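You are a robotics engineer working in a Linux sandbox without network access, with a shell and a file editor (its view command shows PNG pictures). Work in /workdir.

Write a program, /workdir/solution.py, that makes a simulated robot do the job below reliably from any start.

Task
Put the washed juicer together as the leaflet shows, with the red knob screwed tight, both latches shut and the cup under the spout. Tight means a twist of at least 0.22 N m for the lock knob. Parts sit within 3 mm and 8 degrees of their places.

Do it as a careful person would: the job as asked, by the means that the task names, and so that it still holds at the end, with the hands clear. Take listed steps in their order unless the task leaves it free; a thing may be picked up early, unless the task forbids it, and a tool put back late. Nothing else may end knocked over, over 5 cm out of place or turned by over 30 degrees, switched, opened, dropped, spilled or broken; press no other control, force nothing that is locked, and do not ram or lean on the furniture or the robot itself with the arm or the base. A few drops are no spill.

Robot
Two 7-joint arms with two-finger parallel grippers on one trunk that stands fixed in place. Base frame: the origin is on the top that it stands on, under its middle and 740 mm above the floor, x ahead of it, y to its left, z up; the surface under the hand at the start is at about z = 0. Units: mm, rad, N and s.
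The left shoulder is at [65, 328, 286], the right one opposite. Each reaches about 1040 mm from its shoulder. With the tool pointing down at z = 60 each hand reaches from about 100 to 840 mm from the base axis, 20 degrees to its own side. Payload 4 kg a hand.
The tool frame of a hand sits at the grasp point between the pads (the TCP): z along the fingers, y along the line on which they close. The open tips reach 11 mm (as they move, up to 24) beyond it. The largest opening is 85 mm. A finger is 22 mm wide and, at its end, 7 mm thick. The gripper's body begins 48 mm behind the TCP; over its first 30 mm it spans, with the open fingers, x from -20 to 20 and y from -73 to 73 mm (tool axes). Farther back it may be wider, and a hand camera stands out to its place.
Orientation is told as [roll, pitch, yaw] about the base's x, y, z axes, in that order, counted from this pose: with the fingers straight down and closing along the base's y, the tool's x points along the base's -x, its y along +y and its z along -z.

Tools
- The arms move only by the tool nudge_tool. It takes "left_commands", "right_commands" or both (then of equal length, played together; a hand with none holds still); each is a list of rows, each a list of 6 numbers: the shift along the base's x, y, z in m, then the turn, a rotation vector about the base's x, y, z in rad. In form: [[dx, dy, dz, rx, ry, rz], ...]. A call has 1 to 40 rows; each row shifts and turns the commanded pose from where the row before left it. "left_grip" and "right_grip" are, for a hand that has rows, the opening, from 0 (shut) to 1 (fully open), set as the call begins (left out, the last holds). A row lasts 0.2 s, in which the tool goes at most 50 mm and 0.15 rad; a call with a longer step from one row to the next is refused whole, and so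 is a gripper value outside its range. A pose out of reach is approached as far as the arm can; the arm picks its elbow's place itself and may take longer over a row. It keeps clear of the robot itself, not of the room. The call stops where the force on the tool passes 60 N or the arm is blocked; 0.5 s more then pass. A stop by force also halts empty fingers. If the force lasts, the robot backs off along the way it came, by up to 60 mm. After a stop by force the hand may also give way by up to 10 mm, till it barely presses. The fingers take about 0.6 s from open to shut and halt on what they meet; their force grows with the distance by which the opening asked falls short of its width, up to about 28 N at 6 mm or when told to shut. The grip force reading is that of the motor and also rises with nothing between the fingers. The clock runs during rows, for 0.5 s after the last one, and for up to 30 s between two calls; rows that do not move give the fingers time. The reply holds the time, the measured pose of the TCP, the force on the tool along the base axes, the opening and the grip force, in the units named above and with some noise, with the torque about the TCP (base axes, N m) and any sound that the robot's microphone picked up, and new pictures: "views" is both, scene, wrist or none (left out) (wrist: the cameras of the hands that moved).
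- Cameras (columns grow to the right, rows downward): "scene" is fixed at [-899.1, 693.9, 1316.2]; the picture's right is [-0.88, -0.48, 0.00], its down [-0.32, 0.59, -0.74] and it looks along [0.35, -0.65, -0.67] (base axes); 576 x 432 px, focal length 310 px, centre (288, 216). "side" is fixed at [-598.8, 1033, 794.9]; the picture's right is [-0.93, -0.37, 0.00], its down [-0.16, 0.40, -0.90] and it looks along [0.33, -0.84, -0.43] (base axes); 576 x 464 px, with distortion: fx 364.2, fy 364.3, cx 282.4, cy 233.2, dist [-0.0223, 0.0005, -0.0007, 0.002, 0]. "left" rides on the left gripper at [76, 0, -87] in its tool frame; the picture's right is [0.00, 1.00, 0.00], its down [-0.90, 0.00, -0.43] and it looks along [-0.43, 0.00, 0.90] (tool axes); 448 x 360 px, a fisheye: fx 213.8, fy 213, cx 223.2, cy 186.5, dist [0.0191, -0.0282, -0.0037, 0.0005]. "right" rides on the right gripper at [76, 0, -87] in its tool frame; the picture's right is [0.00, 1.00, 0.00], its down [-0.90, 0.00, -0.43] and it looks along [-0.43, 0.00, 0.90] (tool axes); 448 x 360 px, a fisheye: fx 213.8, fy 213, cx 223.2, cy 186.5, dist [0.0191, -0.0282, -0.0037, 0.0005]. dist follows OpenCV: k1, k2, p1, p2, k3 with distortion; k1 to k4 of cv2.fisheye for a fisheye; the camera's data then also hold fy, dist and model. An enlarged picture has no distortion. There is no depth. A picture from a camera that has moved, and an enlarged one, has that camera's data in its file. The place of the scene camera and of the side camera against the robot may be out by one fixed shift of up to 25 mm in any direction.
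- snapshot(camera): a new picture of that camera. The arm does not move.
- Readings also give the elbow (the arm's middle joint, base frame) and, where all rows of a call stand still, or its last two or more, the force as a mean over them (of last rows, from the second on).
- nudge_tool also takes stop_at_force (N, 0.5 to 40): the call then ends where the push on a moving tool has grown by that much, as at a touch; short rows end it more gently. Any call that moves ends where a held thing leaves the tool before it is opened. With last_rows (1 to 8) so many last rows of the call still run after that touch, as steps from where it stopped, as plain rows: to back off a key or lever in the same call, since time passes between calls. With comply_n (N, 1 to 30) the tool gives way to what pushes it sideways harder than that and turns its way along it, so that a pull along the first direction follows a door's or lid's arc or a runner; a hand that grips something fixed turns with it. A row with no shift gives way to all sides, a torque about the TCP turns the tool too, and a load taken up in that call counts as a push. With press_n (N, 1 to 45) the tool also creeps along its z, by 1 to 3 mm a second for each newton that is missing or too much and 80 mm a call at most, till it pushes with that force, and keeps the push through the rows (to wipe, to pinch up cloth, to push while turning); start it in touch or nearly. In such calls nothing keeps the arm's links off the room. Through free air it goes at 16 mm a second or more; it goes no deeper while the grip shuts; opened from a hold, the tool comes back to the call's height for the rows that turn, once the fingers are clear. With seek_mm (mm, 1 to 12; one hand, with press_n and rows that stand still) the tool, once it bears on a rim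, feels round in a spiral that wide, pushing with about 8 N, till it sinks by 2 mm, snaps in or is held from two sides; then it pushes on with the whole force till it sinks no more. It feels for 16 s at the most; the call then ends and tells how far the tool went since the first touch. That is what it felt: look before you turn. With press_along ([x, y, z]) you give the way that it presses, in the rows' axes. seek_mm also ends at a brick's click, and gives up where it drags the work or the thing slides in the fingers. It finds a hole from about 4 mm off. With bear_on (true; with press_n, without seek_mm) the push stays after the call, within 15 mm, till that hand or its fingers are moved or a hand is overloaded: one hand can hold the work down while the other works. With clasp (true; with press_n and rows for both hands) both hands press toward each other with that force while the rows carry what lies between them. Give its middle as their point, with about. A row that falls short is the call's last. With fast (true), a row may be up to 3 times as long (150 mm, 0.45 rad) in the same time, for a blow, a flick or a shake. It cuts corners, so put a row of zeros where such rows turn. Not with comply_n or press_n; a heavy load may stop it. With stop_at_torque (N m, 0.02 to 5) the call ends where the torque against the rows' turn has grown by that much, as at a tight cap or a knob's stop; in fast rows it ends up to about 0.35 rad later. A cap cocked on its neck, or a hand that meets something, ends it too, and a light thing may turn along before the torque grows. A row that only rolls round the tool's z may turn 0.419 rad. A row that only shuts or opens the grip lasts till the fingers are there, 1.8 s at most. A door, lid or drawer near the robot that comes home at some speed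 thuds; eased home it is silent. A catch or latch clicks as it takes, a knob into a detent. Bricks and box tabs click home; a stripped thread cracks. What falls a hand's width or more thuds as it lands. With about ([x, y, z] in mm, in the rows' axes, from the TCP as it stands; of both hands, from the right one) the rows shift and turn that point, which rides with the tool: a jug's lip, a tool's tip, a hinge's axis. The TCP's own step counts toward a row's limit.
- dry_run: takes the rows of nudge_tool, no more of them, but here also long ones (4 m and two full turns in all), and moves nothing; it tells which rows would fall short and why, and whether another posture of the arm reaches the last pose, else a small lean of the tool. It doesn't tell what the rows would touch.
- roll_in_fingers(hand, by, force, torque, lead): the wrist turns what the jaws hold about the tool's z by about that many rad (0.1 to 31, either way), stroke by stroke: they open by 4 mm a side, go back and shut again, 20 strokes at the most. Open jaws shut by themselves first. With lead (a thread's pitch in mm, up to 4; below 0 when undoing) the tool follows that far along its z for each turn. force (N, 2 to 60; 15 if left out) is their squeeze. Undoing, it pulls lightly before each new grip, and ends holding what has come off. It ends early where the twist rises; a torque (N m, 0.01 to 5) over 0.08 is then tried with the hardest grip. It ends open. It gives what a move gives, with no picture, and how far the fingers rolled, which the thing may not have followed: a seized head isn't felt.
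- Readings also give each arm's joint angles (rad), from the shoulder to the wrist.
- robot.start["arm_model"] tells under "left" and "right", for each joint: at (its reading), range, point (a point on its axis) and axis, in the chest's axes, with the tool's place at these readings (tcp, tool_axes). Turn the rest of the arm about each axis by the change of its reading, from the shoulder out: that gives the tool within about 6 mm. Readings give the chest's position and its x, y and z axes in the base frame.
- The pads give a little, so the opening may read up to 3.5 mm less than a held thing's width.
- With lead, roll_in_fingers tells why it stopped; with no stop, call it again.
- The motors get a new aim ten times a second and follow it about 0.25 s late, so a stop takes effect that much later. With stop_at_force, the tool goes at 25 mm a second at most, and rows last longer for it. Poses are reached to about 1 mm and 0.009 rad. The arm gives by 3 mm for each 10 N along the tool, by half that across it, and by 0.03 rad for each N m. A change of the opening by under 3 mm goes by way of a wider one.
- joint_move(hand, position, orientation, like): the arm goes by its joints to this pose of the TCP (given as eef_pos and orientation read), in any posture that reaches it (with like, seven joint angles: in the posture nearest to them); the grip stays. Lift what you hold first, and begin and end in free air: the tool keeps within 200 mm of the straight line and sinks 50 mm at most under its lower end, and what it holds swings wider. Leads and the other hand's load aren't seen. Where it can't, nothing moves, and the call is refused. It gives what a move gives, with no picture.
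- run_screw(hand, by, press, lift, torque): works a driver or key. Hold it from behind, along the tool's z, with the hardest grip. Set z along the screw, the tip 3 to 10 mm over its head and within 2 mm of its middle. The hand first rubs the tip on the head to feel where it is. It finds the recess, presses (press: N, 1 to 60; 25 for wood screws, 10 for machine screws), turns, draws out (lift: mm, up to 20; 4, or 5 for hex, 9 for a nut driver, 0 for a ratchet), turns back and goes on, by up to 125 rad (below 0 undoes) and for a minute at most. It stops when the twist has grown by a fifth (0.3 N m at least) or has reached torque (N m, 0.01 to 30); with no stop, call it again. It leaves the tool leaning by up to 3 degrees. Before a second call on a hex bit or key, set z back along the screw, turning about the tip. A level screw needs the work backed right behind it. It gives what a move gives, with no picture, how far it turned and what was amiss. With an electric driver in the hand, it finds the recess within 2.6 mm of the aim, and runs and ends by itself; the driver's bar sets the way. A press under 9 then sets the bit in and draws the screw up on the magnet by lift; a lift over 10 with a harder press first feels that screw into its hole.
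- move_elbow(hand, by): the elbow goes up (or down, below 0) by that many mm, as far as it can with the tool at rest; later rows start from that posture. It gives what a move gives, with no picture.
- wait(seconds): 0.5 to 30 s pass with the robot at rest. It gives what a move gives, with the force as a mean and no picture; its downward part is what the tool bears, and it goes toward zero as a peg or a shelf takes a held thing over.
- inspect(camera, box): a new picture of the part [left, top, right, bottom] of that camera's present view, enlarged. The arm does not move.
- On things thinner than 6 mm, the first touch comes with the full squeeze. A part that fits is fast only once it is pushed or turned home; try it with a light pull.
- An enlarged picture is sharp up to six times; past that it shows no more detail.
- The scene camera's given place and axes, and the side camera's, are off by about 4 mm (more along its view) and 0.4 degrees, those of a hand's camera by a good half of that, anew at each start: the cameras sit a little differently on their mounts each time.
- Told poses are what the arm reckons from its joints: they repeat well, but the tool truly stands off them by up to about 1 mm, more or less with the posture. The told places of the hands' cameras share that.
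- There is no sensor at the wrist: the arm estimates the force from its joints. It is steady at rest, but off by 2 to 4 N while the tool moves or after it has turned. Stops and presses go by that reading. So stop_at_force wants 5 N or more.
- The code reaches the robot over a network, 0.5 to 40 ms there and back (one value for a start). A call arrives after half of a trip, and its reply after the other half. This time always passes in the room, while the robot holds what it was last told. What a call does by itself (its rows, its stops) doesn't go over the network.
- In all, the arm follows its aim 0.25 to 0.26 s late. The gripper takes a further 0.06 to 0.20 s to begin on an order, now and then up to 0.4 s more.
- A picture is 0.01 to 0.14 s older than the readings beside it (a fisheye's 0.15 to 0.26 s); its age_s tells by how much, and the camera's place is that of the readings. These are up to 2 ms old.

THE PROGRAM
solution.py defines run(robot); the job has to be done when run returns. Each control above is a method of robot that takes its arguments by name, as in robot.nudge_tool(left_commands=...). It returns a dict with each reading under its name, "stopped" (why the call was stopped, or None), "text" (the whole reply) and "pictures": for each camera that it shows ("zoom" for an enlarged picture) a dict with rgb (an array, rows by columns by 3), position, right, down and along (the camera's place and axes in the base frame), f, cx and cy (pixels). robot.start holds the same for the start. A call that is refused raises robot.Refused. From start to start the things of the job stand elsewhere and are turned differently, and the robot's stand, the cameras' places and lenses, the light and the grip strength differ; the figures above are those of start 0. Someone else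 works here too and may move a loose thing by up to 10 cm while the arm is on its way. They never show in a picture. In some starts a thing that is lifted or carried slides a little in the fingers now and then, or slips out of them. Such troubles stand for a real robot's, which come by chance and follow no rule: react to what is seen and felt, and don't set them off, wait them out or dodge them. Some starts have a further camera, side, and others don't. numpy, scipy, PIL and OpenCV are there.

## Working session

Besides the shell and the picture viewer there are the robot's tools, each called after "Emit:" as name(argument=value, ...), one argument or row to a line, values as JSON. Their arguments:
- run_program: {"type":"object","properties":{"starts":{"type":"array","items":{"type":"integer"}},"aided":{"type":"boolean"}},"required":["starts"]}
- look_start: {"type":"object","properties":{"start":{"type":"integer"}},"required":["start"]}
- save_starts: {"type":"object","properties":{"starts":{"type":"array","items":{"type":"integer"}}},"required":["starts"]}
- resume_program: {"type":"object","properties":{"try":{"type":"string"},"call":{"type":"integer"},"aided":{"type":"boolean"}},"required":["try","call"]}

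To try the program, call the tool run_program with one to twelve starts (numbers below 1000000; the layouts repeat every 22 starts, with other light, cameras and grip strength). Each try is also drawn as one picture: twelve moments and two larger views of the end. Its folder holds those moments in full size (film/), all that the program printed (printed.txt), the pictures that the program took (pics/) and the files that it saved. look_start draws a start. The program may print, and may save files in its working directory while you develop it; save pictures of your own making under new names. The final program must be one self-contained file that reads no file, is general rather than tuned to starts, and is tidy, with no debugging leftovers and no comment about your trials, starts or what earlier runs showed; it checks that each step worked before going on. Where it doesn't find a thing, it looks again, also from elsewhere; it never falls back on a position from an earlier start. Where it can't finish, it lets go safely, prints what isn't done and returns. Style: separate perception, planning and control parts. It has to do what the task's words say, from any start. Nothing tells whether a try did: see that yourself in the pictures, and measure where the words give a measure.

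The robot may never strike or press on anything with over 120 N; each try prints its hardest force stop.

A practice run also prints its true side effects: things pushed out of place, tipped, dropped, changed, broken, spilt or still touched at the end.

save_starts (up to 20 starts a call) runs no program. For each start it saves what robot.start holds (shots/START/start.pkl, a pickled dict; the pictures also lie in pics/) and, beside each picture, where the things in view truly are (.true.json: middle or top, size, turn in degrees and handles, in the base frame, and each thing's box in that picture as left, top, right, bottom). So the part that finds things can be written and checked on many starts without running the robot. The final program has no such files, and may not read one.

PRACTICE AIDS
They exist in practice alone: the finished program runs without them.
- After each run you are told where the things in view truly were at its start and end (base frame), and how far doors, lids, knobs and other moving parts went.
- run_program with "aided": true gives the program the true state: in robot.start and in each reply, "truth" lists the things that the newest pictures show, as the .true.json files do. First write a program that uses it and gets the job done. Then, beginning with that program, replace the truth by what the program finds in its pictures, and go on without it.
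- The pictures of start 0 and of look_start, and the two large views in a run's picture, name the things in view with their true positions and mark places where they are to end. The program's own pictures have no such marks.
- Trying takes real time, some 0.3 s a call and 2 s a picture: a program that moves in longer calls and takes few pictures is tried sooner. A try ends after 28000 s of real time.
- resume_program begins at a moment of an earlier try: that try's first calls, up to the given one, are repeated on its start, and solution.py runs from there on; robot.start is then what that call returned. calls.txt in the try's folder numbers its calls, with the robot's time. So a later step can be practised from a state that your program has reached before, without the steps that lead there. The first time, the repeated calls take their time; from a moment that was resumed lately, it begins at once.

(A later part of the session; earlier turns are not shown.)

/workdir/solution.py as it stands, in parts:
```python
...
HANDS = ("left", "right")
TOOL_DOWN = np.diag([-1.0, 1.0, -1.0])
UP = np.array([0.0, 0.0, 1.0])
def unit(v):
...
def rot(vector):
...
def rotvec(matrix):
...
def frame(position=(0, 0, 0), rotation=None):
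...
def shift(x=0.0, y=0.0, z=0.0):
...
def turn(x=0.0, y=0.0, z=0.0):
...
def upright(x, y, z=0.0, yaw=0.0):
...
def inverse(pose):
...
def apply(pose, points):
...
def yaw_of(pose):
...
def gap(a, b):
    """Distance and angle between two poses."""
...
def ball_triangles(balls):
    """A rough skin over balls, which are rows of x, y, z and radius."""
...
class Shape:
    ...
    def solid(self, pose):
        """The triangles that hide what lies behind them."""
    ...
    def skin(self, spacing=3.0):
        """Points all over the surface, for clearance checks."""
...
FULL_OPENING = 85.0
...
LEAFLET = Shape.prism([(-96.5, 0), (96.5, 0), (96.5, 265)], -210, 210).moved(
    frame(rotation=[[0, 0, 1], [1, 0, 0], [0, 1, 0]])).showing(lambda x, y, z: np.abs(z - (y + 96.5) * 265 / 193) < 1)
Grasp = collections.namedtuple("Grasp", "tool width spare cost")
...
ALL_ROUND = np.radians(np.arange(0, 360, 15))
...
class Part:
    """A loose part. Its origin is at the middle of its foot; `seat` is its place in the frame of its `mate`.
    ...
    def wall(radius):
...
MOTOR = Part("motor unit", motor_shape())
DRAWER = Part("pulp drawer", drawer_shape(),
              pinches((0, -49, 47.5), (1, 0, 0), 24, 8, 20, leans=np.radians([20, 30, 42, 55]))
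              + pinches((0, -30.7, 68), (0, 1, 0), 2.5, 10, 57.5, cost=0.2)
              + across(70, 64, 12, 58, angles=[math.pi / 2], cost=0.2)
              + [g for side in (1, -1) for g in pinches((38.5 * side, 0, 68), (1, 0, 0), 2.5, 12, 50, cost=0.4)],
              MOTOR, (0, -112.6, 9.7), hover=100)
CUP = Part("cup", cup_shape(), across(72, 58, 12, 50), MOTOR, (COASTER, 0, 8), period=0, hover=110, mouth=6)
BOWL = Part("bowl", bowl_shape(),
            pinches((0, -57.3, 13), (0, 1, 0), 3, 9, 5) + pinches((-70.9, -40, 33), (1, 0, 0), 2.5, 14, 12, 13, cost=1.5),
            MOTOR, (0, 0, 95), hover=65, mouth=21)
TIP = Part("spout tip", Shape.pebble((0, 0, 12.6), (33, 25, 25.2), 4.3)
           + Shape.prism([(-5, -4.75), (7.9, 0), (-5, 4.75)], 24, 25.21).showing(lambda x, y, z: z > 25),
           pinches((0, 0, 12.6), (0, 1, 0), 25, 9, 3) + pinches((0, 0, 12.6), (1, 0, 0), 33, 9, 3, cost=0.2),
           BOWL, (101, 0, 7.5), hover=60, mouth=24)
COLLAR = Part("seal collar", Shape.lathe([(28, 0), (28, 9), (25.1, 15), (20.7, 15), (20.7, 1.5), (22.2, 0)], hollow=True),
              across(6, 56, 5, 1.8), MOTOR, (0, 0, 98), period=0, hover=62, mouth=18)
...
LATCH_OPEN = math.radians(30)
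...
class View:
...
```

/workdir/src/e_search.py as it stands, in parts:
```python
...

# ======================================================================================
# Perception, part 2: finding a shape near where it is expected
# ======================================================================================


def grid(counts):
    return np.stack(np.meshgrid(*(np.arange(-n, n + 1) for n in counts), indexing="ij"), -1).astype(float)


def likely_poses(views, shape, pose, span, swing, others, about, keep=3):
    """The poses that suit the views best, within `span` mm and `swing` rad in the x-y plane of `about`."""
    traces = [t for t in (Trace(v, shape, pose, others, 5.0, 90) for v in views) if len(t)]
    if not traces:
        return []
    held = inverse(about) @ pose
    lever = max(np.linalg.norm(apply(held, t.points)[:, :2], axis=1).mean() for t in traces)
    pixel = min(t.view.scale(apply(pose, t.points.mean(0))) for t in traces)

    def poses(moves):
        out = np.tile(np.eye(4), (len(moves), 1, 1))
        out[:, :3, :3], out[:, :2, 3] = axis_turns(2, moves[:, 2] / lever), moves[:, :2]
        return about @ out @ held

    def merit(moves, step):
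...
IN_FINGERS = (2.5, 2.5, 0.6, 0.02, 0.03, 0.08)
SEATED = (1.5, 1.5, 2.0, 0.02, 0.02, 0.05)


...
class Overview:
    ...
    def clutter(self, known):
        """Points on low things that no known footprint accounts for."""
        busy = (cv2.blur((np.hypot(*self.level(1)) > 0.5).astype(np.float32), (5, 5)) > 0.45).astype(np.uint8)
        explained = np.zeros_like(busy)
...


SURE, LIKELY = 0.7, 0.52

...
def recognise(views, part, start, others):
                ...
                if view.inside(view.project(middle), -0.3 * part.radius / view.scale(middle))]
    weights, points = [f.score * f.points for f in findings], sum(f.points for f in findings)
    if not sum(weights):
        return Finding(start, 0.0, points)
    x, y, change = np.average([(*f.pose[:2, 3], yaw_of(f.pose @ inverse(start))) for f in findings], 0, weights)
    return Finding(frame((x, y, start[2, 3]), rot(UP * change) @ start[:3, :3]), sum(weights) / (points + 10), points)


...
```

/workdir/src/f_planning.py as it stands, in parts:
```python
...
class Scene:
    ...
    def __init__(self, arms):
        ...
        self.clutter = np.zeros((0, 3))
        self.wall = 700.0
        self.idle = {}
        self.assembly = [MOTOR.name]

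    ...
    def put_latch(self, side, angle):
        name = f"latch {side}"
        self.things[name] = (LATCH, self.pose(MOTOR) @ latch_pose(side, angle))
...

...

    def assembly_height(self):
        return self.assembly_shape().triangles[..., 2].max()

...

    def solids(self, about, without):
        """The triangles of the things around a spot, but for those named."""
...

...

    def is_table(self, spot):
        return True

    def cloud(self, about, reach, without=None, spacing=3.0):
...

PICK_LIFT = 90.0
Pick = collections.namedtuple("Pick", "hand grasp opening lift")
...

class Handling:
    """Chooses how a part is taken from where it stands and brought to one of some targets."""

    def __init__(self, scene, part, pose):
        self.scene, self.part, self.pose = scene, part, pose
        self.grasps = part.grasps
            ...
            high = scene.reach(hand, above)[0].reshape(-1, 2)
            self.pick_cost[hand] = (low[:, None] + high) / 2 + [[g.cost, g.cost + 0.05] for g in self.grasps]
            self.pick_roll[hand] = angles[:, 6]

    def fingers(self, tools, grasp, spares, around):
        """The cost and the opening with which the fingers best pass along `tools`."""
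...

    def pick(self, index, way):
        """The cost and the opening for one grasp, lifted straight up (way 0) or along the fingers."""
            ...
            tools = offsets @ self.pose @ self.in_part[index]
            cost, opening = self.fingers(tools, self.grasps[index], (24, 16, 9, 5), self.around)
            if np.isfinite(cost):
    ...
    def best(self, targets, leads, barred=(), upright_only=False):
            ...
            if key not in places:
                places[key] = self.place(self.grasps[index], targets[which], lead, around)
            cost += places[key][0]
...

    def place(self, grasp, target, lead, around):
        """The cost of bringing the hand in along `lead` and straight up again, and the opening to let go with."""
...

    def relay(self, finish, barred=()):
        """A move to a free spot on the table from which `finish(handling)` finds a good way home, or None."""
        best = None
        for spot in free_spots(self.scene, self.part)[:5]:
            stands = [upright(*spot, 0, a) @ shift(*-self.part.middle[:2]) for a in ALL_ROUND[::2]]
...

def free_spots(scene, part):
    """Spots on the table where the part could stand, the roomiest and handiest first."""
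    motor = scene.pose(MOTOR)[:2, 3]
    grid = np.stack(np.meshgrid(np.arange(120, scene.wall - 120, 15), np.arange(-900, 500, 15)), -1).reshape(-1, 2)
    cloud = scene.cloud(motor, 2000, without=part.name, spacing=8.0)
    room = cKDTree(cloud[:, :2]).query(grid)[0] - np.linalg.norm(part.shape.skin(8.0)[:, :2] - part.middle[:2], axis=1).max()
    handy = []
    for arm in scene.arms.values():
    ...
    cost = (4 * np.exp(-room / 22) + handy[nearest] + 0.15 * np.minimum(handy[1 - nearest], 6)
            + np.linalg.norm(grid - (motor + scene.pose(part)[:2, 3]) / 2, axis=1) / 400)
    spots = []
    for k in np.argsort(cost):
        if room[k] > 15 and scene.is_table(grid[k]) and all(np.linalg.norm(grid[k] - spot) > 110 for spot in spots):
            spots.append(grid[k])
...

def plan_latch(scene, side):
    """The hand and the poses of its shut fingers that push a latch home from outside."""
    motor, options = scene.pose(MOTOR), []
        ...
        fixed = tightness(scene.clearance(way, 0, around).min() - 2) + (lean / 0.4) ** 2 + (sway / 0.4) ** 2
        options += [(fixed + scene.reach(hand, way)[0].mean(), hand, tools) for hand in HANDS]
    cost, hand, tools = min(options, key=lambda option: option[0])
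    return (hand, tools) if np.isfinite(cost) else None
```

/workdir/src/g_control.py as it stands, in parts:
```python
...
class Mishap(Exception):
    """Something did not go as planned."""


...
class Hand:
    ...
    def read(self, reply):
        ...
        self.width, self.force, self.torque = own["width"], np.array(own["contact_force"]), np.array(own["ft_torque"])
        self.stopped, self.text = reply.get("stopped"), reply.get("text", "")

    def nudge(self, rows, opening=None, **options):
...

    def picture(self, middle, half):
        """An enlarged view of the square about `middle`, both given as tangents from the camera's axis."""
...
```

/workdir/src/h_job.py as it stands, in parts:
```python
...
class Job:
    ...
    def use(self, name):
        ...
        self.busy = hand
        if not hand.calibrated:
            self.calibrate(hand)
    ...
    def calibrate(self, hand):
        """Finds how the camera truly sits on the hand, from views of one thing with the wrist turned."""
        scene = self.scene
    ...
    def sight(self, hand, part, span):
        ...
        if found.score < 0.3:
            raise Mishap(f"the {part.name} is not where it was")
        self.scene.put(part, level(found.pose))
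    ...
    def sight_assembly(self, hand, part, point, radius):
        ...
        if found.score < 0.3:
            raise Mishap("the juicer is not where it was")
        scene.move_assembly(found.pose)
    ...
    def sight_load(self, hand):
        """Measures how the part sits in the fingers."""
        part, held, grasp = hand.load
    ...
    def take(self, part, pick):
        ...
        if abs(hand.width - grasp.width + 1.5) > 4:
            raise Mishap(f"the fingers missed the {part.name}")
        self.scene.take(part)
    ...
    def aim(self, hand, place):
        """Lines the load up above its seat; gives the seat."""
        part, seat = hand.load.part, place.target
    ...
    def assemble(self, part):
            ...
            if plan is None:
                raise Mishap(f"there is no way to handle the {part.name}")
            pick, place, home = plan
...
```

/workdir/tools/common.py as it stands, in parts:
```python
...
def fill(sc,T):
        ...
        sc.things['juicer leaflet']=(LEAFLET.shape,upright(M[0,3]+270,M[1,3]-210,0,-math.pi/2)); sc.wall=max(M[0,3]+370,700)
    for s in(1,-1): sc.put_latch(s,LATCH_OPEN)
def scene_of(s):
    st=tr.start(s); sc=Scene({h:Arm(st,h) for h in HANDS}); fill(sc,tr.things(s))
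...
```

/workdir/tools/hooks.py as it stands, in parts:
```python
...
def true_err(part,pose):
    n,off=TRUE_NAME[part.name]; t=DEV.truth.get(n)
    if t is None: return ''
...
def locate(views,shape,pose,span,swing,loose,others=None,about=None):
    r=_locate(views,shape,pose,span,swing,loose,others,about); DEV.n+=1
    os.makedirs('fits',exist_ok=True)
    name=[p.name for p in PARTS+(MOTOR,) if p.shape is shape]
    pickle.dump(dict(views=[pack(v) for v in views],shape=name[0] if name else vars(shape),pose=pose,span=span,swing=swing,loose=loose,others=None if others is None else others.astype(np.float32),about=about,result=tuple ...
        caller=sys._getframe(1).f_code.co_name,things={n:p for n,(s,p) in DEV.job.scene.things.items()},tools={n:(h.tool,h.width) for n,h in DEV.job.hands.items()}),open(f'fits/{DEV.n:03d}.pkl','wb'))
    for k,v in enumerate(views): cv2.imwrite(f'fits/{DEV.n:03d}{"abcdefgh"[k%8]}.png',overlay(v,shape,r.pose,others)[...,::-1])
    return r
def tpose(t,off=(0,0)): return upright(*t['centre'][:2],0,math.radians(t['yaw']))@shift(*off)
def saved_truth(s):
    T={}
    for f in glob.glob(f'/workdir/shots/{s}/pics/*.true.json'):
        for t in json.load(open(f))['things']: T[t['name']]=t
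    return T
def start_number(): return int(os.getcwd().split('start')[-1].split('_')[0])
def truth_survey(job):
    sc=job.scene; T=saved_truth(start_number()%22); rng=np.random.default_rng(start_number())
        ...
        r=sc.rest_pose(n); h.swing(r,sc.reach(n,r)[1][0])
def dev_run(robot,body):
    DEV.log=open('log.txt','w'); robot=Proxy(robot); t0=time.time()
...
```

View /workdir/view/a.png

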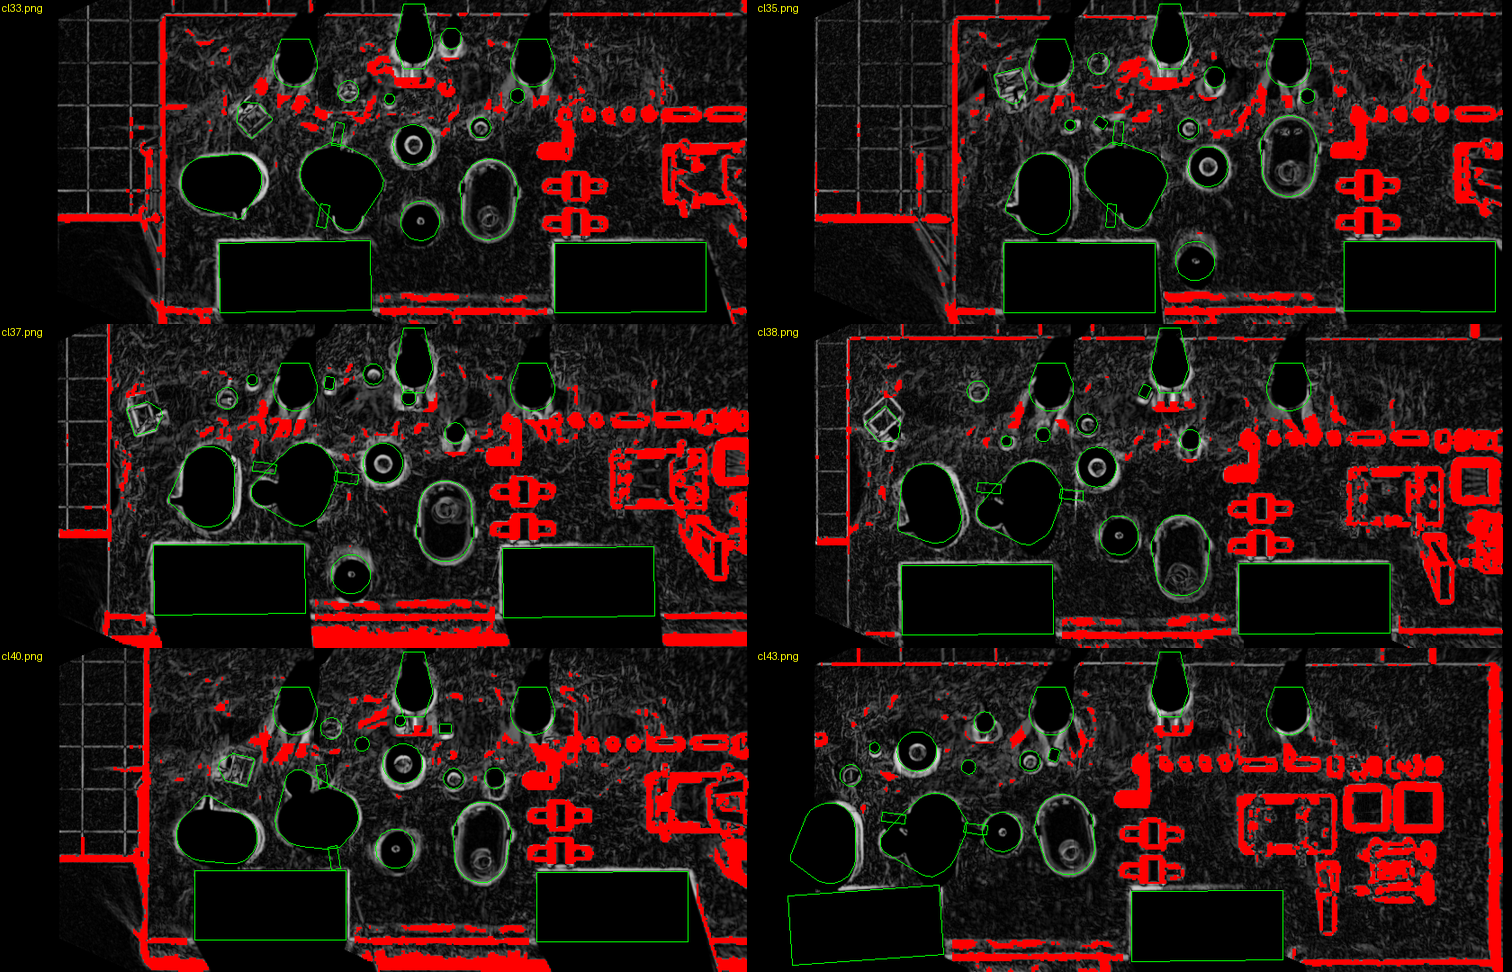

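```bash
cd /workdir && python3 - <<'E'
p='src/e_search.py'; s=open(p).read()
s=s.replace("(np.hypot(*self.level(1)) > 0.5).astype(np.float32), (5, 5)) > 0.45)","(np.hypot(*self.level(1)) > 0.75).astype(np.float32), (5, 5)) > 0.35)")
s=s.replace("SURE, LIKELY = 0.7, 0.52","SURE, LIKELY, DOUBTFUL = 0.7, 0.52, 0.4")
s=s.replace('''    weights, points = [f.score * f.points for f in findings], sum(f.points for f in findings)
''','''    weights, points = [f.score ** 3 * f.points for f in findings], sum(f.points for f in findings)
''')
s=s.replace('''    x, y, change = np.average([(*f.pose[:2, 3], yaw_of(f.pose @ inverse(start))) for f in findings], 0, weights)
    return Finding(frame((x, y, start[2, 3]), rot(UP * change) @ start[:3, :3]), sum(weights) / (points + 10), points)
''','''    x, y, change, score = np.average([(*f.pose[:2, 3], yaw_of(f.pose @ inverse(start)), f.score) for f in findings], 0, weights)
    return Finding(frame((x, y, start[2, 3]), rot(UP * change) @ start[:3, :3]), score * points / (points + 6), points)
''')
s+='''

def locate_held(view, part, pose, tool):
    """The best fit of a part in the fingers, where it may have slid, swung or twisted."""
    pads = tool @ turn(x=math.pi / 2)
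    best = locate([view], part.shape, pose, 5, 0.1, IN_FINGERS, about=pads)
    for span, swing, about, loose in ((3, 0.14, tool, TWISTED), (16, 0.55, pads, IN_FINGERS)):
        if best.score < SURE:
            start = best.pose if best.score > DOUBTFUL else pose
            again = locate([view], part.shape, start, span, swing, loose, about=about)
            best = again if again.score > best.score + 0.03 else best
    return best


def locate_seated(views, part, seat, others):
    """The best fit of a part at its seat, or short of it on the way in."""
    loose = (*part.play, 0.03, 0.03, 0.04 if part.period else 0)
    way_out = np.eye(3)[part.play.argmax()] * (-1 if part is DRAWER else 1)
    best = Finding(seat, 0.0, 0)
    for short in (0, 4, 8, 13, 19):
        if best.score < SURE + 0.08:
            pose = fit(views, part.shape, seat @ shift(*short * way_out), loose, others, (7, 4, 2.5, 1.5))
            found = Finding(pose, *agreement(views, part.shape, pose, others))
            best = found if found.score > best.score + 0.04 else best
    return best
'''
s=s.replace("SEATED = (1.5, 1.5, 2.0, 0.02, 0.02, 0.05)\n","TWISTED = (2.0, 1.0, 1.5, 0.03, 0.04, 0.06)\n")
open(p,'w').write(s)

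p='src/f_planning.py'; s=open(p).read()
s=s.replace('''        self.wall = 700.0
''','''        self.table, self.wall = None, math.inf
''')
s=s.replace('''    def is_table(self, spot):
        return True
''','''    def loose(self):
        """The parts that are not built in yet."""
        return [part for part in PARTS if part.name not in self.assembly]

    def footprints(self):
        return [footprint(*thing) for thing in self.things.values()]

    def mark_out_table(self):
        """Takes what things stand on for the table, and the back of the farthest for the wall."""
        self.table = cv2.convexHull(np.concatenate(self.footprints()))
        self.wall = float(self.table[..., 0].max()) + 4

    def is_table(self, spot, margin):
        return cv2.pointPolygonTest(self.table, [*map(float, spot)], True) > margin
''')
s=s.replace('''    room = cKDTree(cloud[:, :2]).query(grid)[0] - np.linalg.norm(part.shape.skin(8.0)[:, :2] - part.middle[:2], axis=1).max()
''','''    size = np.linalg.norm(part.shape.skin(8.0)[:, :2] - part.middle[:2], axis=1).max()
    room = cKDTree(cloud[:, :2]).query(grid)[0] - size
''')
s=s.replace("np.arange(120, scene.wall - 120, 15), np.arange(-900, 500, 15)","np.arange(120, scene.wall - 120, 15), np.arange(-900, 900, 15)")
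s=s.replace("scene.is_table(grid[k]) and","scene.is_table(grid[k], 0.7 * size) and")
s=s.replace("+ np.linalg.norm(grid - (motor + scene.pose(part)[:2, 3]) / 2, axis=1) / 400)","+ np.linalg.norm(grid - (motor + origin[:2]) / 2, axis=1) / 400)")
s=s.replace("def free_spots(scene, part):\n    \"\"\"Spots on the table where the part could stand, the roomiest and handiest first.\"\"\"","def free_spots(scene, part, origin):\n    \"\"\"Spots on the table where a part that comes from `origin` could stand, the roomiest and handiest first.\"\"\"")
s=s.replace("free_spots(self.scene, self.part)[:5]","free_spots(self.scene, self.part, self.pose[:3, 3])[:5]")
s=s.replace("PICK_LIFT = 90.0","PICK_LIFT = 95.0\nCHANGE_OF_HANDS = 0.7")
s=s.replace("+ [[g.cost, g.cost + 0.05] for g in self.grasps]","+ [[g.cost, g.cost + 0.05] for g in self.grasps]\n            self.pick_cost[hand] += CHANGE_OF_HANDS * (hand != scene.busy)")
s=s.replace("        self.idle = {}\n","        self.idle, self.busy = {}, None\n")
s=s.replace('''def plan_latch(scene, side):''','''def plan_set_down(scene, hand, tool, part, held, width):
    """Where a hand at `tool` can stand the part that it holds on the table, as a Place, or None."""
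    grasp = Grasp(inverse(held), width, 9, 0.0)
    for spot in free_spots(scene, part, tool[:3, 3]):
        stands = np.array([upright(*spot, 0, a) @ shift(*-part.middle[:2]) for a in ALL_ROUND])
        cost = scene.reach(hand, stands @ grasp.tool)[0] + scene.reach(hand, shift(z=70) @ stands @ grasp.tool)[0]
        around = scene.cloud(spot, 330, without=part.name)
        for k in np.argsort(cost)[:min(8, np.isfinite(cost).sum())]:
            tight, opening = letting_go(scene, grasp, stands[k], [UP * 70], around)
            if np.isfinite(tight):
                return Place(stands[k], [UP * 70], opening)
    return None


def plan_latch(scene, side):''')
# make fingers/place free functions
i=s.index('    def fingers(self, tools'); j=s.index('    def pick(self, index')
fingers=s[i:j]; s=s[:i]+s[j:]
i=s.index('    def place(self, grasp'); j=s.index('    def relay(self')
place=s[i:j]; s=s[:i]+s[j:]
ded=lambda t:'\n'.join(l[4:] for l in t.rstrip('\n').split('\n')).replace('self.scene','scene')+'\n\n\n'
fingers=ded(fingers).replace('def fingers(self,','def best_opening(scene,')
place=ded(place).replace('def place(self,','def letting_go(scene,').replace('self.fingers(','best_opening(scene, ')
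s=s.replace('class Handling:',fingers+place+'class Handling:').replace('self.fingers(','best_opening(self.scene, ').replace('self.place(','letting_go(self.scene, ')
s=s.replace("options += [(fixed + scene.reach(hand, way)[0].mean(), hand, tools) for hand in HANDS]","options += [(fixed + scene.reach(hand, way)[0].mean() + CHANGE_OF_HANDS * (hand != scene.busy), hand, tools)\n                    for hand in HANDS]")
s+='''

# ======================================================================================
# Planning, part 3: where to look from
# ======================================================================================


def station(x, y, yaw=math.pi / 2):
    """A tool pose high over the table whose camera looks down on the spot; it leans to see far to the side."""
    lean = np.clip(abs(y) - 760, 0, 160) / 600 * math.copysign(1, y)
    return frame((x, y, 400), rot((lean, 0, 0)) @ rot(UP * yaw) @ TOOL_DOWN)


def survey_rounds(near=None):
    """Lists of stations, each to be used if those before left something unfound."""
    rounds = [[station(310, y) for y in (700, 460, 220, -20, -260, -500, -740, -900)],
              [station(250, y, 1.1) for y in (-880, -620, -380, -140, 140, 340, 580, 860)],
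              [station(430, y, 2.0) for y in (700, 440, 180, -80, -340, -600)]]
    if near is not None:
        x, y = np.clip(near[0], 290, 380), np.clip(near[1], -780, 700)
        rounds.insert(0, [station(x, y + aside) for aside in (160, -90)])
    return rounds
'''
open(p,'w').write(s)

p='src/g_control.py'; s=open(p).read()
s=s.replace('''        self.stopped, self.text = reply.get("stopped"), reply.get("text", "")
''','''        self.stopped, self.heard = reply.get("stopped") or "", str(reply.get("heard") or "")
        if self.load is not None and ("left the tool" in self.stopped or self.width < self.load.grasp.width - 12):
            part, self.load = self.load.part, None
            raise Mishap(f"the {part.name} slipped out of the fingers")
''')
open(p,'w').write(s)
E
cat > src/h_arms.py <<'E'
from g_control import *

# ======================================================================================
# Control, part 2: moving both arms about
# ======================================================================================


def note(*words):
    pass


class Arms:
    """Both hands. One works at a time, while the other waits aside."""

    def __init__(self, robot):
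        self.hands = {name: Hand(robot, name) for name in HANDS}
        self.scene = Scene({name: Arm(robot.start, name) for name in HANDS})
        self.scene.idle = {name: self.balls(hand) for name, hand in self.hands.items()}

    @property
    def busy(self):
        return self.hands.get(self.scene.busy)

    def balls(self, hand):
        return self.scene.arms[hand.name].balls(hand.tool, hand.elbow)

    def use(self, name):
        """Gives the table over to one hand."""
        if self.scene.busy not in (None, name):
            self.park(self.busy)
        self.scene.busy = name
        return self.hands[name]

    def park(self, hand):
        self.travel(hand, self.scene.rest_pose(hand.name))
        self.scene.idle[hand.name] = self.scene.rest_balls(hand.name)

    def travel(self, hand, goal, opening=None):
        """Takes the hand, with what it holds, to the goal through free air."""
        load = None if hand.load is None else apply(hand.load.pose, hand.load.part.shape.skin(8.0))
        way = self.scene.route(hand.name, hand.tool, hand.posture, goal, max(opening or 0, hand.width), load)
        if way is not None and not hand.reaches(way[1:]):
            note("restoring posture")
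            self.restore_posture(hand)
            way = way if hand.reaches(way[1:]) else None
        if way is None:
            self.swing_over(hand, goal, opening)
        elif not hand.follow(way[1:], *((42, 0.135) if load is None else (32, 0.11)), opening=opening):
            raise Mishap(f"the {hand.name} hand was stopped: {hand.stopped}")
        hand.go(goal, within=2.0)

    def swing_over(self, hand, goal, opening):
        """Goes by the joints, high above everything, where no way by rows is found."""
        note("NO WAY; swinging")
        start, end = (shift(z=max(0, 340 - pose[2, 3])) @ pose for pose in (hand.tool, goal))
        hand.follow([start], 30, opening=opening)
        cost, posture = self.scene.reach(hand.name, end)
        if not hand.swing(end, posture[0]):
            raise Mishap(f"the {hand.name} hand finds no way")
        hand.follow([goal], 30)

    def restore_posture(self, hand):
        """Brings the arm back to the posture that the plans count on, with the tool at rest."""
        cost, posture = self.scene.reach(hand.name, hand.tool)
        if np.isfinite(cost[0]) and 0.1 < np.abs(posture[0] - hand.posture).max() < 2.0:
            hand.swing(hand.tool, posture[0])
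E
cat > src/i_looking.py <<'E'
from h_arms import *

# ======================================================================================
# Control, part 3: looking, which keeps the scene up to date
# ======================================================================================

LARGE_FIRST = ((BOWL,), (DISH, BASKET, COVER, DRAWER, COLLAR, CUP), (PUSHER, KNOB, COUPLING, TIP))
FACING_THE_ROBOT = np.radians(np.arange(-114, -65, 1.5))


class Lookout:
    def __init__(self, arms):
        self.arms, self.scene = arms, arms.scene

    def past_arms(self, hand, view):
        """The view, with both arms and the hand's load counted as hiding what lies behind them."""
        balls = [self.arms.balls(each)[:11 if each is hand else None] for each in self.arms.hands.values()]
        view.blockers = np.concatenate([view.blockers, ball_triangles(np.concatenate(balls))])
        if hand.load is not None:
            view.blockers = np.concatenate([view.blockers, hand.load.part.shape.solid(hand.tool @ hand.load.pose)])
        return view

    def look(self, hand, points, margin):
        return self.past_arms(hand, hand.look(points, margin))

    def scan(self, stations):
        """Views of the table from each of the stations that a hand can reach."""
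        views = []
        for tool in stations:
            cost, name = min((self.scene.reach(name, tool)[0][0] + 2 * (name != self.scene.busy), name) for name in HANDS)
            if np.isfinite(cost) and self.scene.room([tool], FULL_OPENING)[0] > 20:
                hand = self.arms.use(name)
                self.arms.travel(hand, tool, FULL_OPENING)
                hand.nudge([STILL])
                views += [self.past_arms(hand, hand.picture((aside, -0.44), 0.56)) for aside in (0.5, -0.48)]
        return views

    def overview(self, views):
        eyes = np.array([view.eye[:2] for view in views])
        known = np.concatenate([shape.solid(pose) for shape, pose in self.scene.things.values()])
        return Overview(views, (-130, eyes[:, 1].min() - 330), (790, eyes[:, 1].max() + 330), known)

    def survey(self, near=None):
        """Finds the motor unit and all loose parts; after a mishap, it first looks only around `near`."""
        scene, views = self.scene, []
        for stations in survey_rounds(near):
            fresh = self.scan(stations)
            views += fresh
            if fresh:
                self.revisit(fresh, scene.loose())
                self.seek(views)
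            missing = [part.name for part in [MOTOR] + scene.loose() if scene.pose(part) is None]
            if not missing:
                if scene.table is None:
                    scene.mark_out_table()
                    scene.clutter = self.overview(views).clutter(scene.footprints())
                return
        raise Lost("not found: " + ", ".join(missing))

    def seek(self, views):
        """Searches the views for whatever has no known place."""
        scene = self.scene
        if scene.pose(MOTOR) is None:
            found = search(self.overview(views), MOTOR, scene.things.values())
            note("found", MOTOR, found)
            if found is None:
                return
            scene.put(MOTOR, found.pose)
            for side in (1, -1):
                scene.put_latch(side, LATCH_OPEN)
        for group in LARGE_FIRST:
            missing = [part for part in group if part in scene.loose() and scene.pose(part) is None]
            overview = self.overview(views) if missing else None
            for part in missing:
                found = search(overview, part, scene.things.values())
                note("found", part, found)
                if found is not None:
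                    scene.put(part, found.pose)
            if BOWL in missing and scene.table is None:
                self.seek_leaflets(self.overview(views))

    def seek_leaflets(self, overview):
        scene = self.scene
        for _ in range(3):
            found = search(overview, LEAFLET, scene.things.values(), FACING_THE_ROBOT)
            note("leaflet", found)
            if found is None or found.score < 0.64:
                return
            scene.things[f"leaflet {len(scene.things)}"] = (LEAFLET.shape, found.pose)

    def revisit(self, views, parts):
        """Measures again those of the parts that the views show, and forgets the places of those that are gone."""
        scene = self.scene
        for part in parts:
            pose = scene.pose(part)
            if pose is not None:
                found = recognise(views, part, pose, scene.solids(pose[:3, 3], [part.name]))
                if found.points:
                    note("revisit", part, found)
                if found.score > LIKELY:
                    scene.put(part, found.pose)
                elif found.score < DOUBTFUL and found.points > 1.5 * part.radius:
                    scene.take(part)

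    def calibrate(self, hand):
        """Finds how the camera truly sits on the hand, from views of one thing with the wrist turned."""
        scene = self.scene
        for part in [MOTOR] + sorted(scene.loose(), key=lambda part: -part.radius * (part.tint is not None)):
            pose = scene.pose(part)
            whole = Part(part.name, scene.assembly_shape()) if part is MOTOR else part
            spot = apply(pose, (0, part.middle[1] / 2, 0))
            tools = np.array([frame((*spot[:2], max(whole.height + 90, 200)), rot(UP * a) @ TOOL_DOWN) for a in ALL_ROUND])
            cost, angles = scene.reach(hand.name, tools)
            cost[scene.clearance(tools, FULL_OPENING, scene.cloud(spot, 250, spacing=8.0)) < 15] = np.inf
            if np.isfinite(cost).sum() < 12:
                continue
            views, sign = [], math.copysign(1, hand.posture[6])
            for roll in (2.1 * sign, 0, -2.1 * sign):
                self.arms.travel(hand, tools[np.argmin(np.abs(angles[:, 6] - roll) + 1e3 * np.isinf(cost))], FULL_OPENING)
                hand.nudge([STILL])
                views += [self.look(hand, apply(pose, whole.box), 12), self.look(hand, apply(pose, UP * whole.height * 0.8), 75)]
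            others = scene.solids(spot, scene.assembly if part is MOTOR else [part.name])
            start = slid(pose, locate_resting(views[2], whole, pose, 15, others).pose)
            fitted = fit(views, whole.shape, start, (5, 5, 0.3, 0.002, 0.002, 0.05 * bool(part.period)), others,
                         (20, 14, 9, 5, 3, 2, 1.5), mount_loose=(3, 3, 3, 0.006, 0.006, 0.006))
            score = agreement(views, whole.shape, fitted, others)[0]
            note("calibrated", hand.name, part, Finding(fitted, score, 0), hand.mount[:3, 3], rotvec(hand.mount[:3, :3]) * 57.3)
            if score > LIKELY:
                scene.move(part, slid(pose, fitted))
                hand.calibrated = True
                return
            hand.mount[:] = np.eye(4)

    def look_round(self, hand, part):
        """Measures the neighbours of a part that the hand is about to take."""
        scene = self.scene
        near = [other for other in scene.loose()
                if other is not part and gap(scene.pose(other), scene.pose(part))[0] < 170 + other.radius]
        if near:
            self.revisit([self.past_arms(hand, hand.picture((0, -0.15), 0.95))], near)
        for other in near:
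            if scene.pose(other) is None:
                raise Mishap(f"the {other.name} is not where it was")

    def sight(self, hand, part, span):
        """Measures a loose part from close by; gives its pose as this camera sees it."""
        scene = self.scene
        pose = scene.pose(part)
        view, others = self.look(hand, apply(pose, part.box), span), scene.solids(pose[:3, 3], [part.name])
        starts = [pose, pose @ turn(z=math.pi)] if part is TIP else [pose]
        found = max((locate_resting(view, part, start, span, others) for start in starts), key=lambda finding: finding.score)
        note("sight", part, found)
        if found.score < DOUBTFUL:
            raise Mishap(f"the {part.name} is not where it was")
        scene.put(part, slid(pose, found.pose))
        return shift(z=found.pose[2, 3] - pose[2, 3]) @ scene.pose(part)

    def sight_assembly(self, hand, points, margin):
        """Measures the juicer as built so far, in a wide view and a close one of the points; gives these views."""
        scene = self.scene
        motor = scene.pose(MOTOR)
        motor = upright(*motor[:2, 3], 0, yaw_of(motor))
        views = [self.look(hand, apply(motor, (10, -40, 100)), 150), self.look(hand, points, margin)]
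        shape, others = scene.assembly_shape(), scene.solids(motor[:3, 3], scene.assembly)
        for span, swing in ((8, 0.04), (110, 0.5)):
            found = locate(views, shape, motor, span, swing, (4, 4, 0.35, 0.002, 0.002, 0.03), others)
            note("assembly", MOTOR, found)
            if found.score > DOUBTFUL:
                scene.move(MOTOR, found.pose)
                return views
        raise Mishap("the juicer is not where it was")

    def sight_seat(self, hand, part):
        """Measures the juicer, and then the mate of the part more closely."""
        scene, mate = self.scene, part.mate
        seat = scene.seats(part)[0]
        views = self.sight_assembly(hand, seat[:3, 3] + UP * min(part.height, part.mouth), min(part.radius + 25, 90))
        others = scene.solids(seat[:3, 3], [mate.name])
        pose = fit(views, mate.shape, scene.pose(mate), (0.8, 0.8, 0.3, 0.002, 0.002, 0.03), others, (3, 2, 1.5))
        note("mate", mate, Finding(pose, *agreement(views, mate.shape, pose, others)))
        scene.move(mate, pose)

    def sight_load(self, hand):
        """Measures how the part sits in the fingers."""
        part, held, grasp = hand.load
        pose = hand.tool @ held
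        found = locate_held(hand.look(apply(pose, part.box), 6), part, pose, hand.tool)
        note("load", part, found, "slid", (inverse(hand.tool) @ found.pose @ grasp.tool)[:3, 3], rotvec((inverse(hand.tool) @ found.pose @ grasp.tool)[:3, :3]) * 57.3, hand.width)
        if found.score < 0.3:
            raise Mishap(f"the {part.name} cannot be made out in the fingers")
        hand.load = Load(part, inverse(hand.tool) @ found.pose, grasp)

    def is_home(self, hand, part):
        """Measures a part that was let go at its seat, and tells whether it sits there."""
        scene = self.scene
        views = self.sight_assembly(hand, apply(scene.pose(part), part.box), 10)
        seat = scene.nearest_seat(part, scene.pose(part))
        found = locate_seated(views, part, seat, scene.solids(seat[:3, 3], [part.name]))
        distance, angle = gap(seat @ shift(*part.middle), found.pose @ shift(*part.middle))
        note("check", part, found, (inverse(seat) @ found.pose)[:3, 3], distance, angle)
        if found.score < 0.3:
            scene.take(part)
            raise Mishap(f"the {part.name} is not at its seat")
        home = distance < 2.7 and angle < 0.1
        scene.put(part, seat if home else found.pose)
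        return home

    def is_shut(self, hand, side):
        """Whether the picture bears out that latch better shut than ajar."""
        scene = self.scene
        motor = scene.pose(MOTOR)
        view, others = self.look(hand, apply(motor, (100 * side, -68, 135)), 60), scene.solids(motor[:3, 3], [f"latch {side}"])
        angles = np.linspace(0, LATCH_OPEN, 16)
        poses = [fit([view], LATCH, motor @ latch_pose(side, a), (0.6, 0.6, 0.4, 0, 0.01, 0), others, (4, 2)) for a in angles]
        scores = [agreement([view], LATCH, pose, others)[0] for pose in poses]
        note("latch scores", np.round(scores, 2))
        scene.put_latch(side, angles[np.argmax(scores)])
        return np.argmax(scores) <= 1
E
cat > src/j_job.py <<'E'
from i_looking import *

# ======================================================================================
# Control, part 4: the job
# ======================================================================================

TRIES_PER_STEP = 8
THREAD_PITCH = 1.25
TIGHTENING_TORQUE = 0.32


class Job:
    def __init__(self, robot):
        self.arms = Arms(robot)
        self.scene, self.lookout = self.arms.scene, Lookout(self.arms)
        self.barred = collections.defaultdict(set)

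    def ready(self, name):
        """The hand, with the table to itself and its camera's seat known."""
        hand = self.arms.use(name)
        if not hand.calibrated:
            self.lookout.calibrate(hand)
        return hand

    # ---- taking and leaving

    def take(self, part, pick):
        """Picks the part up; tells whether it stood as the plan had it."""
        scene, lookout = self.scene, self.lookout
        hand, grasp = self.ready(pick.hand), part.grasps[pick.grasp]
        self.arms.travel(hand, shift(*pick.lift) @ scene.pose(part) @ grasp.tool, pick.opening)
        lookout.look_round(hand, part)
        tool = lookout.sight(hand, part, 14) @ grasp.tool
        way_in = np.array([shift(*share * pick.lift) @ tool for share in (0.4, 0.2, 0.1, 0)])
        if gap(hand.tool, tool)[1] > 0.35 or scene.clearance(way_in, pick.opening, scene.cloud(tool[:3, 3], 300, part.name)).min() < 0.5:
            return False
        if not hand.reaches(way_in):
            self.arms.restore_posture(hand)
        hand.go(way_in[0], within=1.5)
        tool = lookout.sight(hand, part, 6) @ grasp.tool
        self.barred[part].add((pick.hand, pick.grasp))
        hand.go(shift(*0.4 * pick.lift) @ tool, within=1.0)
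        hand.go(tool, 5, 0.8, stop_at_force=10)
        hand.grip(grasp.width - part.squeeze)
        note("shut", hand.width, grasp.width)
        if abs(hand.width - grasp.width + 1.5) > 4:
            raise Mishap(f"the fingers missed the {part.name}")
        self.barred[part].discard((pick.hand, pick.grasp))
        scene.take(part)
        hand.load = Load(part, inverse(grasp.tool), grasp)
        hand.follow([shift(*pick.lift) @ tool], 18)
        lookout.sight_load(hand)
        return True

    def let_go(self, hand, opening):
        if hand.load is not None:
            self.scene.put(hand.load.part, hand.tool @ hand.load.pose)
            hand.load = None
        hand.grip(opening)
        hand.follow([shift(z=25) @ hand.tool], 10)
        hand.follow([shift(z=45) @ hand.tool], 25)

    def set_down(self, hand, place):
        part = hand.load.part
        self.arms.travel(hand, hand.holding_at(shift(*place.lead[0]) @ place.target))
        self.lookout.sight_load(hand)
        hand.go(hand.holding_at(shift(z=8) @ place.target), within=1.5)
        hand.follow([hand.holding_at(shift(z=-1.0) @ place.target)], 2, stop_at_force=7)
        self.let_go(hand, place.opening)
        self.scene.put(part, slid(place.target, self.scene.pose(part)))
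        self.lookout.sight(hand, part, 8)

    # ---- fitting

    def aim(self, hand, place):
        """Lines the load up above its seat; gives the seat."""
        part = hand.load.part
        for _ in range(3):
            self.lookout.sight_load(hand)
            self.lookout.sight_seat(hand, part)
            seat = self.scene.nearest_seat(part, hand.tool @ hand.load.pose)
            above = hand.holding_at(shift(*place.lead[0]) @ seat)
            distance, angle = gap(hand.tool, above)
            note("aim", distance, angle)
            if distance < 4 and angle < 0.05:
                break
            hand.go(above, within=1.0)
        return seat

    def push_in(self, hand, lead, seat, feeling):
        """Brings the load along the lead and presses it in; tells whether it went all the way."""
        part, tool = hand.load.part, hand.holding_at(seat)
        if not hand.reaches([shift(*offset) @ tool for offset in lead] + [tool]):
            self.arms.restore_posture(hand)
        if len(lead) > 1:
            inward = -unit(lead[1] * (1, 1, 0))
            hand.go(shift(*lead[0]) @ tool, within=1.0)
            hand.go(shift(*lead[1]) @ tool, 5, stop_at_force=12)
            hand.follow([shift(*(inward * 2 + UP * lead[1, 2])) @ tool], 3, stop_at_force=10)
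        else:
            inward = -UP
            hand.go(shift(z=part.mouth + 4) @ tool)
            hand.follow([shift(z=-2 if part.push else -0.7) @ tool], 2, stop_at_force=9)
        note("in", part, Finding(hand.tool @ hand.load.pose, 0, 0), hand.tool[:3, 3] - tool[:3, 3], hand.force, hand.stopped, hand.heard)

        def short():
            return (tool[:3, 3] - hand.tool[:3, 3]) @ inward

        if feeling and short() > 2.5:
            hand.press(inward, 9, seek_mm=4)
            note("sought", hand.tool[:3, 3] - tool[:3, 3], hand.force, hand.stopped, hand.heard)
        for _ in range(4 if part.push else 0):
            before = short()
            hand.press(inward, part.push)
            note("pressed", part, Finding(hand.tool @ hand.load.pose, 0, 0), hand.tool[:3, 3] - tool[:3, 3], hand.force, hand.stopped, hand.heard)
            if before - short() < 0.5 or short() < -3:
                break
        return short() < 2.5

    def fit_in(self, hand, place):
        part = hand.load.part
        self.arms.travel(hand, hand.holding_at(shift(*place.lead[0]) @ place.target))
        for attempt in range(3):
            seat = self.aim(hand, place)
            if self.push_in(hand, place.lead, seat, attempt > 0):
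                break
            hand.follow([hand.holding_at(shift(*offset) @ seat) for offset in place.lead[::-1]], 8)
        else:
            raise Mishap(f"the {part.name} does not go in")
        if part is KNOB:
            self.screw(hand, seat)
        self.let_go(hand, place.opening)
        if self.lookout.is_home(hand, part):
            self.scene.assembly.append(part.name)

    def screw(self, hand, seat):
        hand.load = None
        self.scene.put(KNOB, seat)
        for _ in range(5):
            hand.roll(31, TIGHTENING_TORQUE, THREAD_PITCH)
            note("rolled", hand.stopped, hand.tool[:3, 3])
            if "twist" in hand.stopped:
                return
        raise Mishap("the lock knob does not get tight")

    # ---- the steps

    def assemble(self, part):
        """Takes one more move towards fitting the part; tells whether it is home."""
        plan = plan_step(self.scene, part, self.barred[part])
        if plan is None:
            self.scene.clutter, self.barred[part] = self.scene.clutter[:0], set()
            raise Mishap(f"there is no way to handle the {part.name}")
        pick, place, home = plan
        note("plan", part.name, pick, part.grasps[pick.grasp].tool[:3, 2], part.grasps[pick.grasp].width, place.lead, place.opening, home)
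        if self.take(part, pick):
            (self.fit_in if home else self.set_down)(self.arms.busy, place)
        return part.name in self.scene.assembly

    def shut_latch(self, side):
        """Pushes one latch home with the shut fingers; tells whether it took."""
        scene = self.scene
        plan = plan_latch(scene, side)
        if plan is None:
            raise Mishap("there is no way to reach the latch")
        hand, before = self.ready(plan[0]), scene.pose(MOTOR)
        self.arms.travel(hand, shift(z=60) @ before @ plan[1][0], 0)
        self.lookout.sight_assembly(hand, apply(scene.pose(MOTOR), (0, 0, 180)), 70)
        tools = scene.pose(MOTOR) @ plan[1]
        hand.go(tools[0], 5, 1.0, stop_at_force=10)
        hand.follow(tools[1:], 3, stop_at_force=25)
        clicked = "click" in hand.heard
        note("latch", side, (inverse(tools[-1]) @ hand.tool)[:3, 3], hand.force, hand.stopped, hand.heard)
        hand.follow([shift(*12 * side * scene.pose(MOTOR)[:3, 0]) @ hand.tool], 6)
        hand.follow([shift(z=60) @ hand.tool], 25)
        shut = self.lookout.is_shut(hand, side) or clicked
        if shut:
            scene.put_latch(side, 0.0)
        return shut

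    def steps(self):
        """The leaflet's steps, each as its name and a call that tells whether it is done."""
        steps = [(f"fit the {part.name}", functools.partial(self.assemble, part)) for part in PARTS]
        latches = [(f"shut the latch {where}", functools.partial(self.shut_latch, side))
                   for side, where in ((1, "by the spout"), (-1, "opposite the spout"))]
        after_cover = PARTS.index(COVER) + 1
        return steps[:after_cover] + latches + steps[after_cover:]

    # ---- the whole

    def free_hand(self):
        """Stands what the busy hand holds on the table, or opens it and backs off."""
        hand = self.arms.busy
        if hand.load is not None:
            place = plan_set_down(self.scene, hand.name, hand.tool, hand.load.part, hand.load.pose, hand.load.grasp.width)
            if place is not None:
                return self.set_down(hand, place)
            hand.follow([shift(z=-hand.tool[2, 3]) @ hand.tool], 5, stop_at_force=7)
        self.let_go(hand, hand.width + 10)

    def achieve(self, step):
        """Tries a step till it is done, and takes stock after each mishap."""
        trouble = None
        for _ in range(TRIES_PER_STEP):
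            try:
                if trouble is not None:
                    self.free_hand()
                    self.lookout.survey(trouble)
                    trouble = None
                if step():
                    return
            except Mishap as mishap:
                note("MISHAP", mishap)
                print(f"Trying again: {mishap}.")
                trouble = self.arms.busy.tool[:3, 3]
        raise Lost("too many tries failed")

    def work(self):
        steps = self.steps()
        try:
            for hand in self.arms.hands.values():
                self.arms.park(hand)
            self.lookout.survey()
            while steps:
                self.achieve(steps[0][1])
                del steps[0]
        except (Lost, Mishap) as reason:
            note("GIVING UP", reason)
            print(f"Giving up, {reason}. Not done: {'; '.join(name for name, _ in steps)}.")
        self.withdraw()

    def withdraw(self):
        """Leaves the hands empty and clear of the work."""
        hand = self.arms.busy
        try:
            if hand is not None and hand.load is not None:
                self.free_hand()
            if hand is not None:
                self.arms.park(hand)
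        except Mishap as mishap:
            print(f"The {hand.name} hand could not withdraw: {mishap}.")


def run(robot):
    Job(robot).work()
E
rm src/h_job.py
python3 - <<'E'
p='/workdir/src/g_control.py'; s=open(p).read()
s=s.replace('''    """Something did not go as planned."""
''','''    """Something did not go as planned; another try may work."""


class Lost(Exception):
    """The job cannot be finished."""
''')
s=s.replace('''    def picture(self, middle, half):''','''    def roll(self, by, torque, lead):
        self.read(self.robot.roll_in_fingers(hand=self.name, by=by, force=15, torque=torque, lead=lead))

    def holding_at(self, pose):
        """The tool's pose that puts its load at `pose`."""
        return pose @ inverse(self.load.pose)

    def picture(self, middle, half):''')
open(p,'w').write(s)
p='/workdir/src/f_planning.py'; s=open(p).read()
i=s.index('    def assembly_height'); j=s.index('    def solids')
s=s[:i]+'''    def move(self, part, pose):
        """Corrects a part's pose; the motor unit takes along what is built on it."""
        change = pose @ inverse(self.pose(part))
        for name in self.assembly if part is MOTOR else [part.name]:
            shape, old = self.things[name]
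            self.things[name] = (shape, frame((change @ old)[:3, 3], rot(rotvec((change @ old)[:3, :3]))))

'''+s[j:]
s=s.replace('''    def loose(self):''','''    def nearest_seat(self, part, pose):
        """The way of being home that is nearest to the pose."""
        seat = min(self.seats(part), key=lambda option: gap(option, pose)[1])
        return seat if part.period else upright(*seat[:3, 3], yaw_of(pose))

    def loose(self):''')
s=s.replace('''"""The hand and the poses of its shut fingers that push a latch home from outside."""''','''"""The hand and the poses of its shut fingers, in the motor unit's frame, that push a latch home; or None."""''')
s=s.replace("    return (hand, tools) if np.isfinite(cost) else None","    return (hand, inverse(motor) @ tools) if np.isfinite(cost) else None")
open(p,'w').write(s)
p='/workdir/tools/hooks.py'; s=open(p).read()
i=s.index('def truth_survey'); j=s.index('def dev_run'); s=s[:i]+s[j:]
s=s.replace("for n,h in DEV.job.hands.items()","for n,h in DEV.job.arms.hands.items()")
s=s.replace("    r=_locate(views,shape,pose,span,swing,loose,others,about); DEV.n+=1\n","    r=_locate(views,shape,pose,span,swing,loose,others,about)\n    if sys._getframe(2).f_code.co_name in('<listcomp>','recognise'): return r\n    return keep(r,views,shape,pose,others,span,swing,loose,about)\n_seated=locate_seated\ndef locate_seated(views,part,seat,others): return keep(_seated(views,part,seat,others),views,part.shape,seat,others)\n_scan=Lookout.scan\ndef scan(self,st):\n    V=_scan(self,st); pickle.dump(dict(views=[pack(v) for v in V],truth=DEV.truth,things={n:p for n,(s,p) in self.scene.things.items()},assembly=self.scene.assembly),open(f'scan{DEV.calls:04d}.pkl','wb')); return V\nLookout.scan=scan\ndef keep(r,views,shape,pose,others,span=0,swing=0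,loose=None,about=None):\n    DEV.n+=1\n")
s=s.replace("    n,off=TRUE_NAME[part.name]; t=DEV.truth.get(n)","    n,off=TRUE_NAME.get(part.name,(0,0)); t=DEV.truth.get(n)")
open(p,'w').write(s)
open('/workdir/tools/x1.py','w').write("def run(robot): dev_run(robot,Job.work)\n")
p='/workdir/tools/common.py'; s=open(p).read()
s=s.replace("    for s in(1,-1): sc.put_latch(s,LATCH_OPEN)","    for s in(1,-1): sc.put_latch(s,LATCH_OPEN)\n    sc.mark_out_table(); sc.busy='right'"); open(p,'w').write(s)
E
python3 tools/build.py hooks x1 && python3 -m pyflakes solution.py 2>&1 | head; cd tools; export OMP_NUM_THREADS=1 OPENBLAS_NUM_THREADS=1; (timeout 560 python3 p3.py "range(0,11)" > /tmp/o1 2>&1 &  timeout 560 python3 p3.py "range(11,22)" > /tmp/o2 2>&1; wait); cat /tmp/o1 /tmp/o2 | cut -c1-220
```

```text
2205 lines
python3.13: No module named pyflakes
0 draw r20 run70; knob r20>[525 -15]; knob r0 | 15
1 draw r30 run25; knob r20>[165 -15]; knob r0 | 10
2 draw r20>[244  36]; draw l0 run8 | 10
3 draw r20>[236  52]; draw r0 run25 | 10
4 draw r20>[472  49]; draw l0 run45; knob r42>[195 -15]; knob r0 | 12
5 draw r0 run45 | 9
6 draw r30 run45; knob r30>[270 -75]; knob r0 | 10
7 draw r30 run70; knob l20>[180 -15]; knob r0 | 9
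8 draw r20>[169  68]; draw r20 run70; knob r30>[225 -15]; knob r0 | 17
9 draw r42 run70; knob r20>[180   0]; knob r0 | 12
10 draw r20>[439   7]; draw l0 run70; knob r20>[465 -15]; knob r0 | 11
11 draw r20 run70 | 11
12 draw l20 run45; knob l10>[165 -15]; knob r0 | 10
13 draw r42 run8; SPOUT TIP-- | 19
14 draw r20 run25 | 8
15 draw r30 run70; tip l20>[ 420 -120]; tip r0; knob r30>[ 420 -120]; knob r0 | 11
16 draw r20 run45; tip l20>[300 -45]; tip r0; knob r20>[ 420 -135]; knob r0 | 10
17 draw r20>[199  38]; draw r10 run45; knob l0 NOWAY0 | 9
18 draw r20 run70; cup l10 NOWAY1; knob l20>[360 -30]; knob r0 | 11
19 draw r30 run70 | 8
20 draw r0 run70; knob r20>[195 -30]; knob r0 | 8
21 draw r0 run45; tip l10>[ 315 -105]; tip r0 | 8
```

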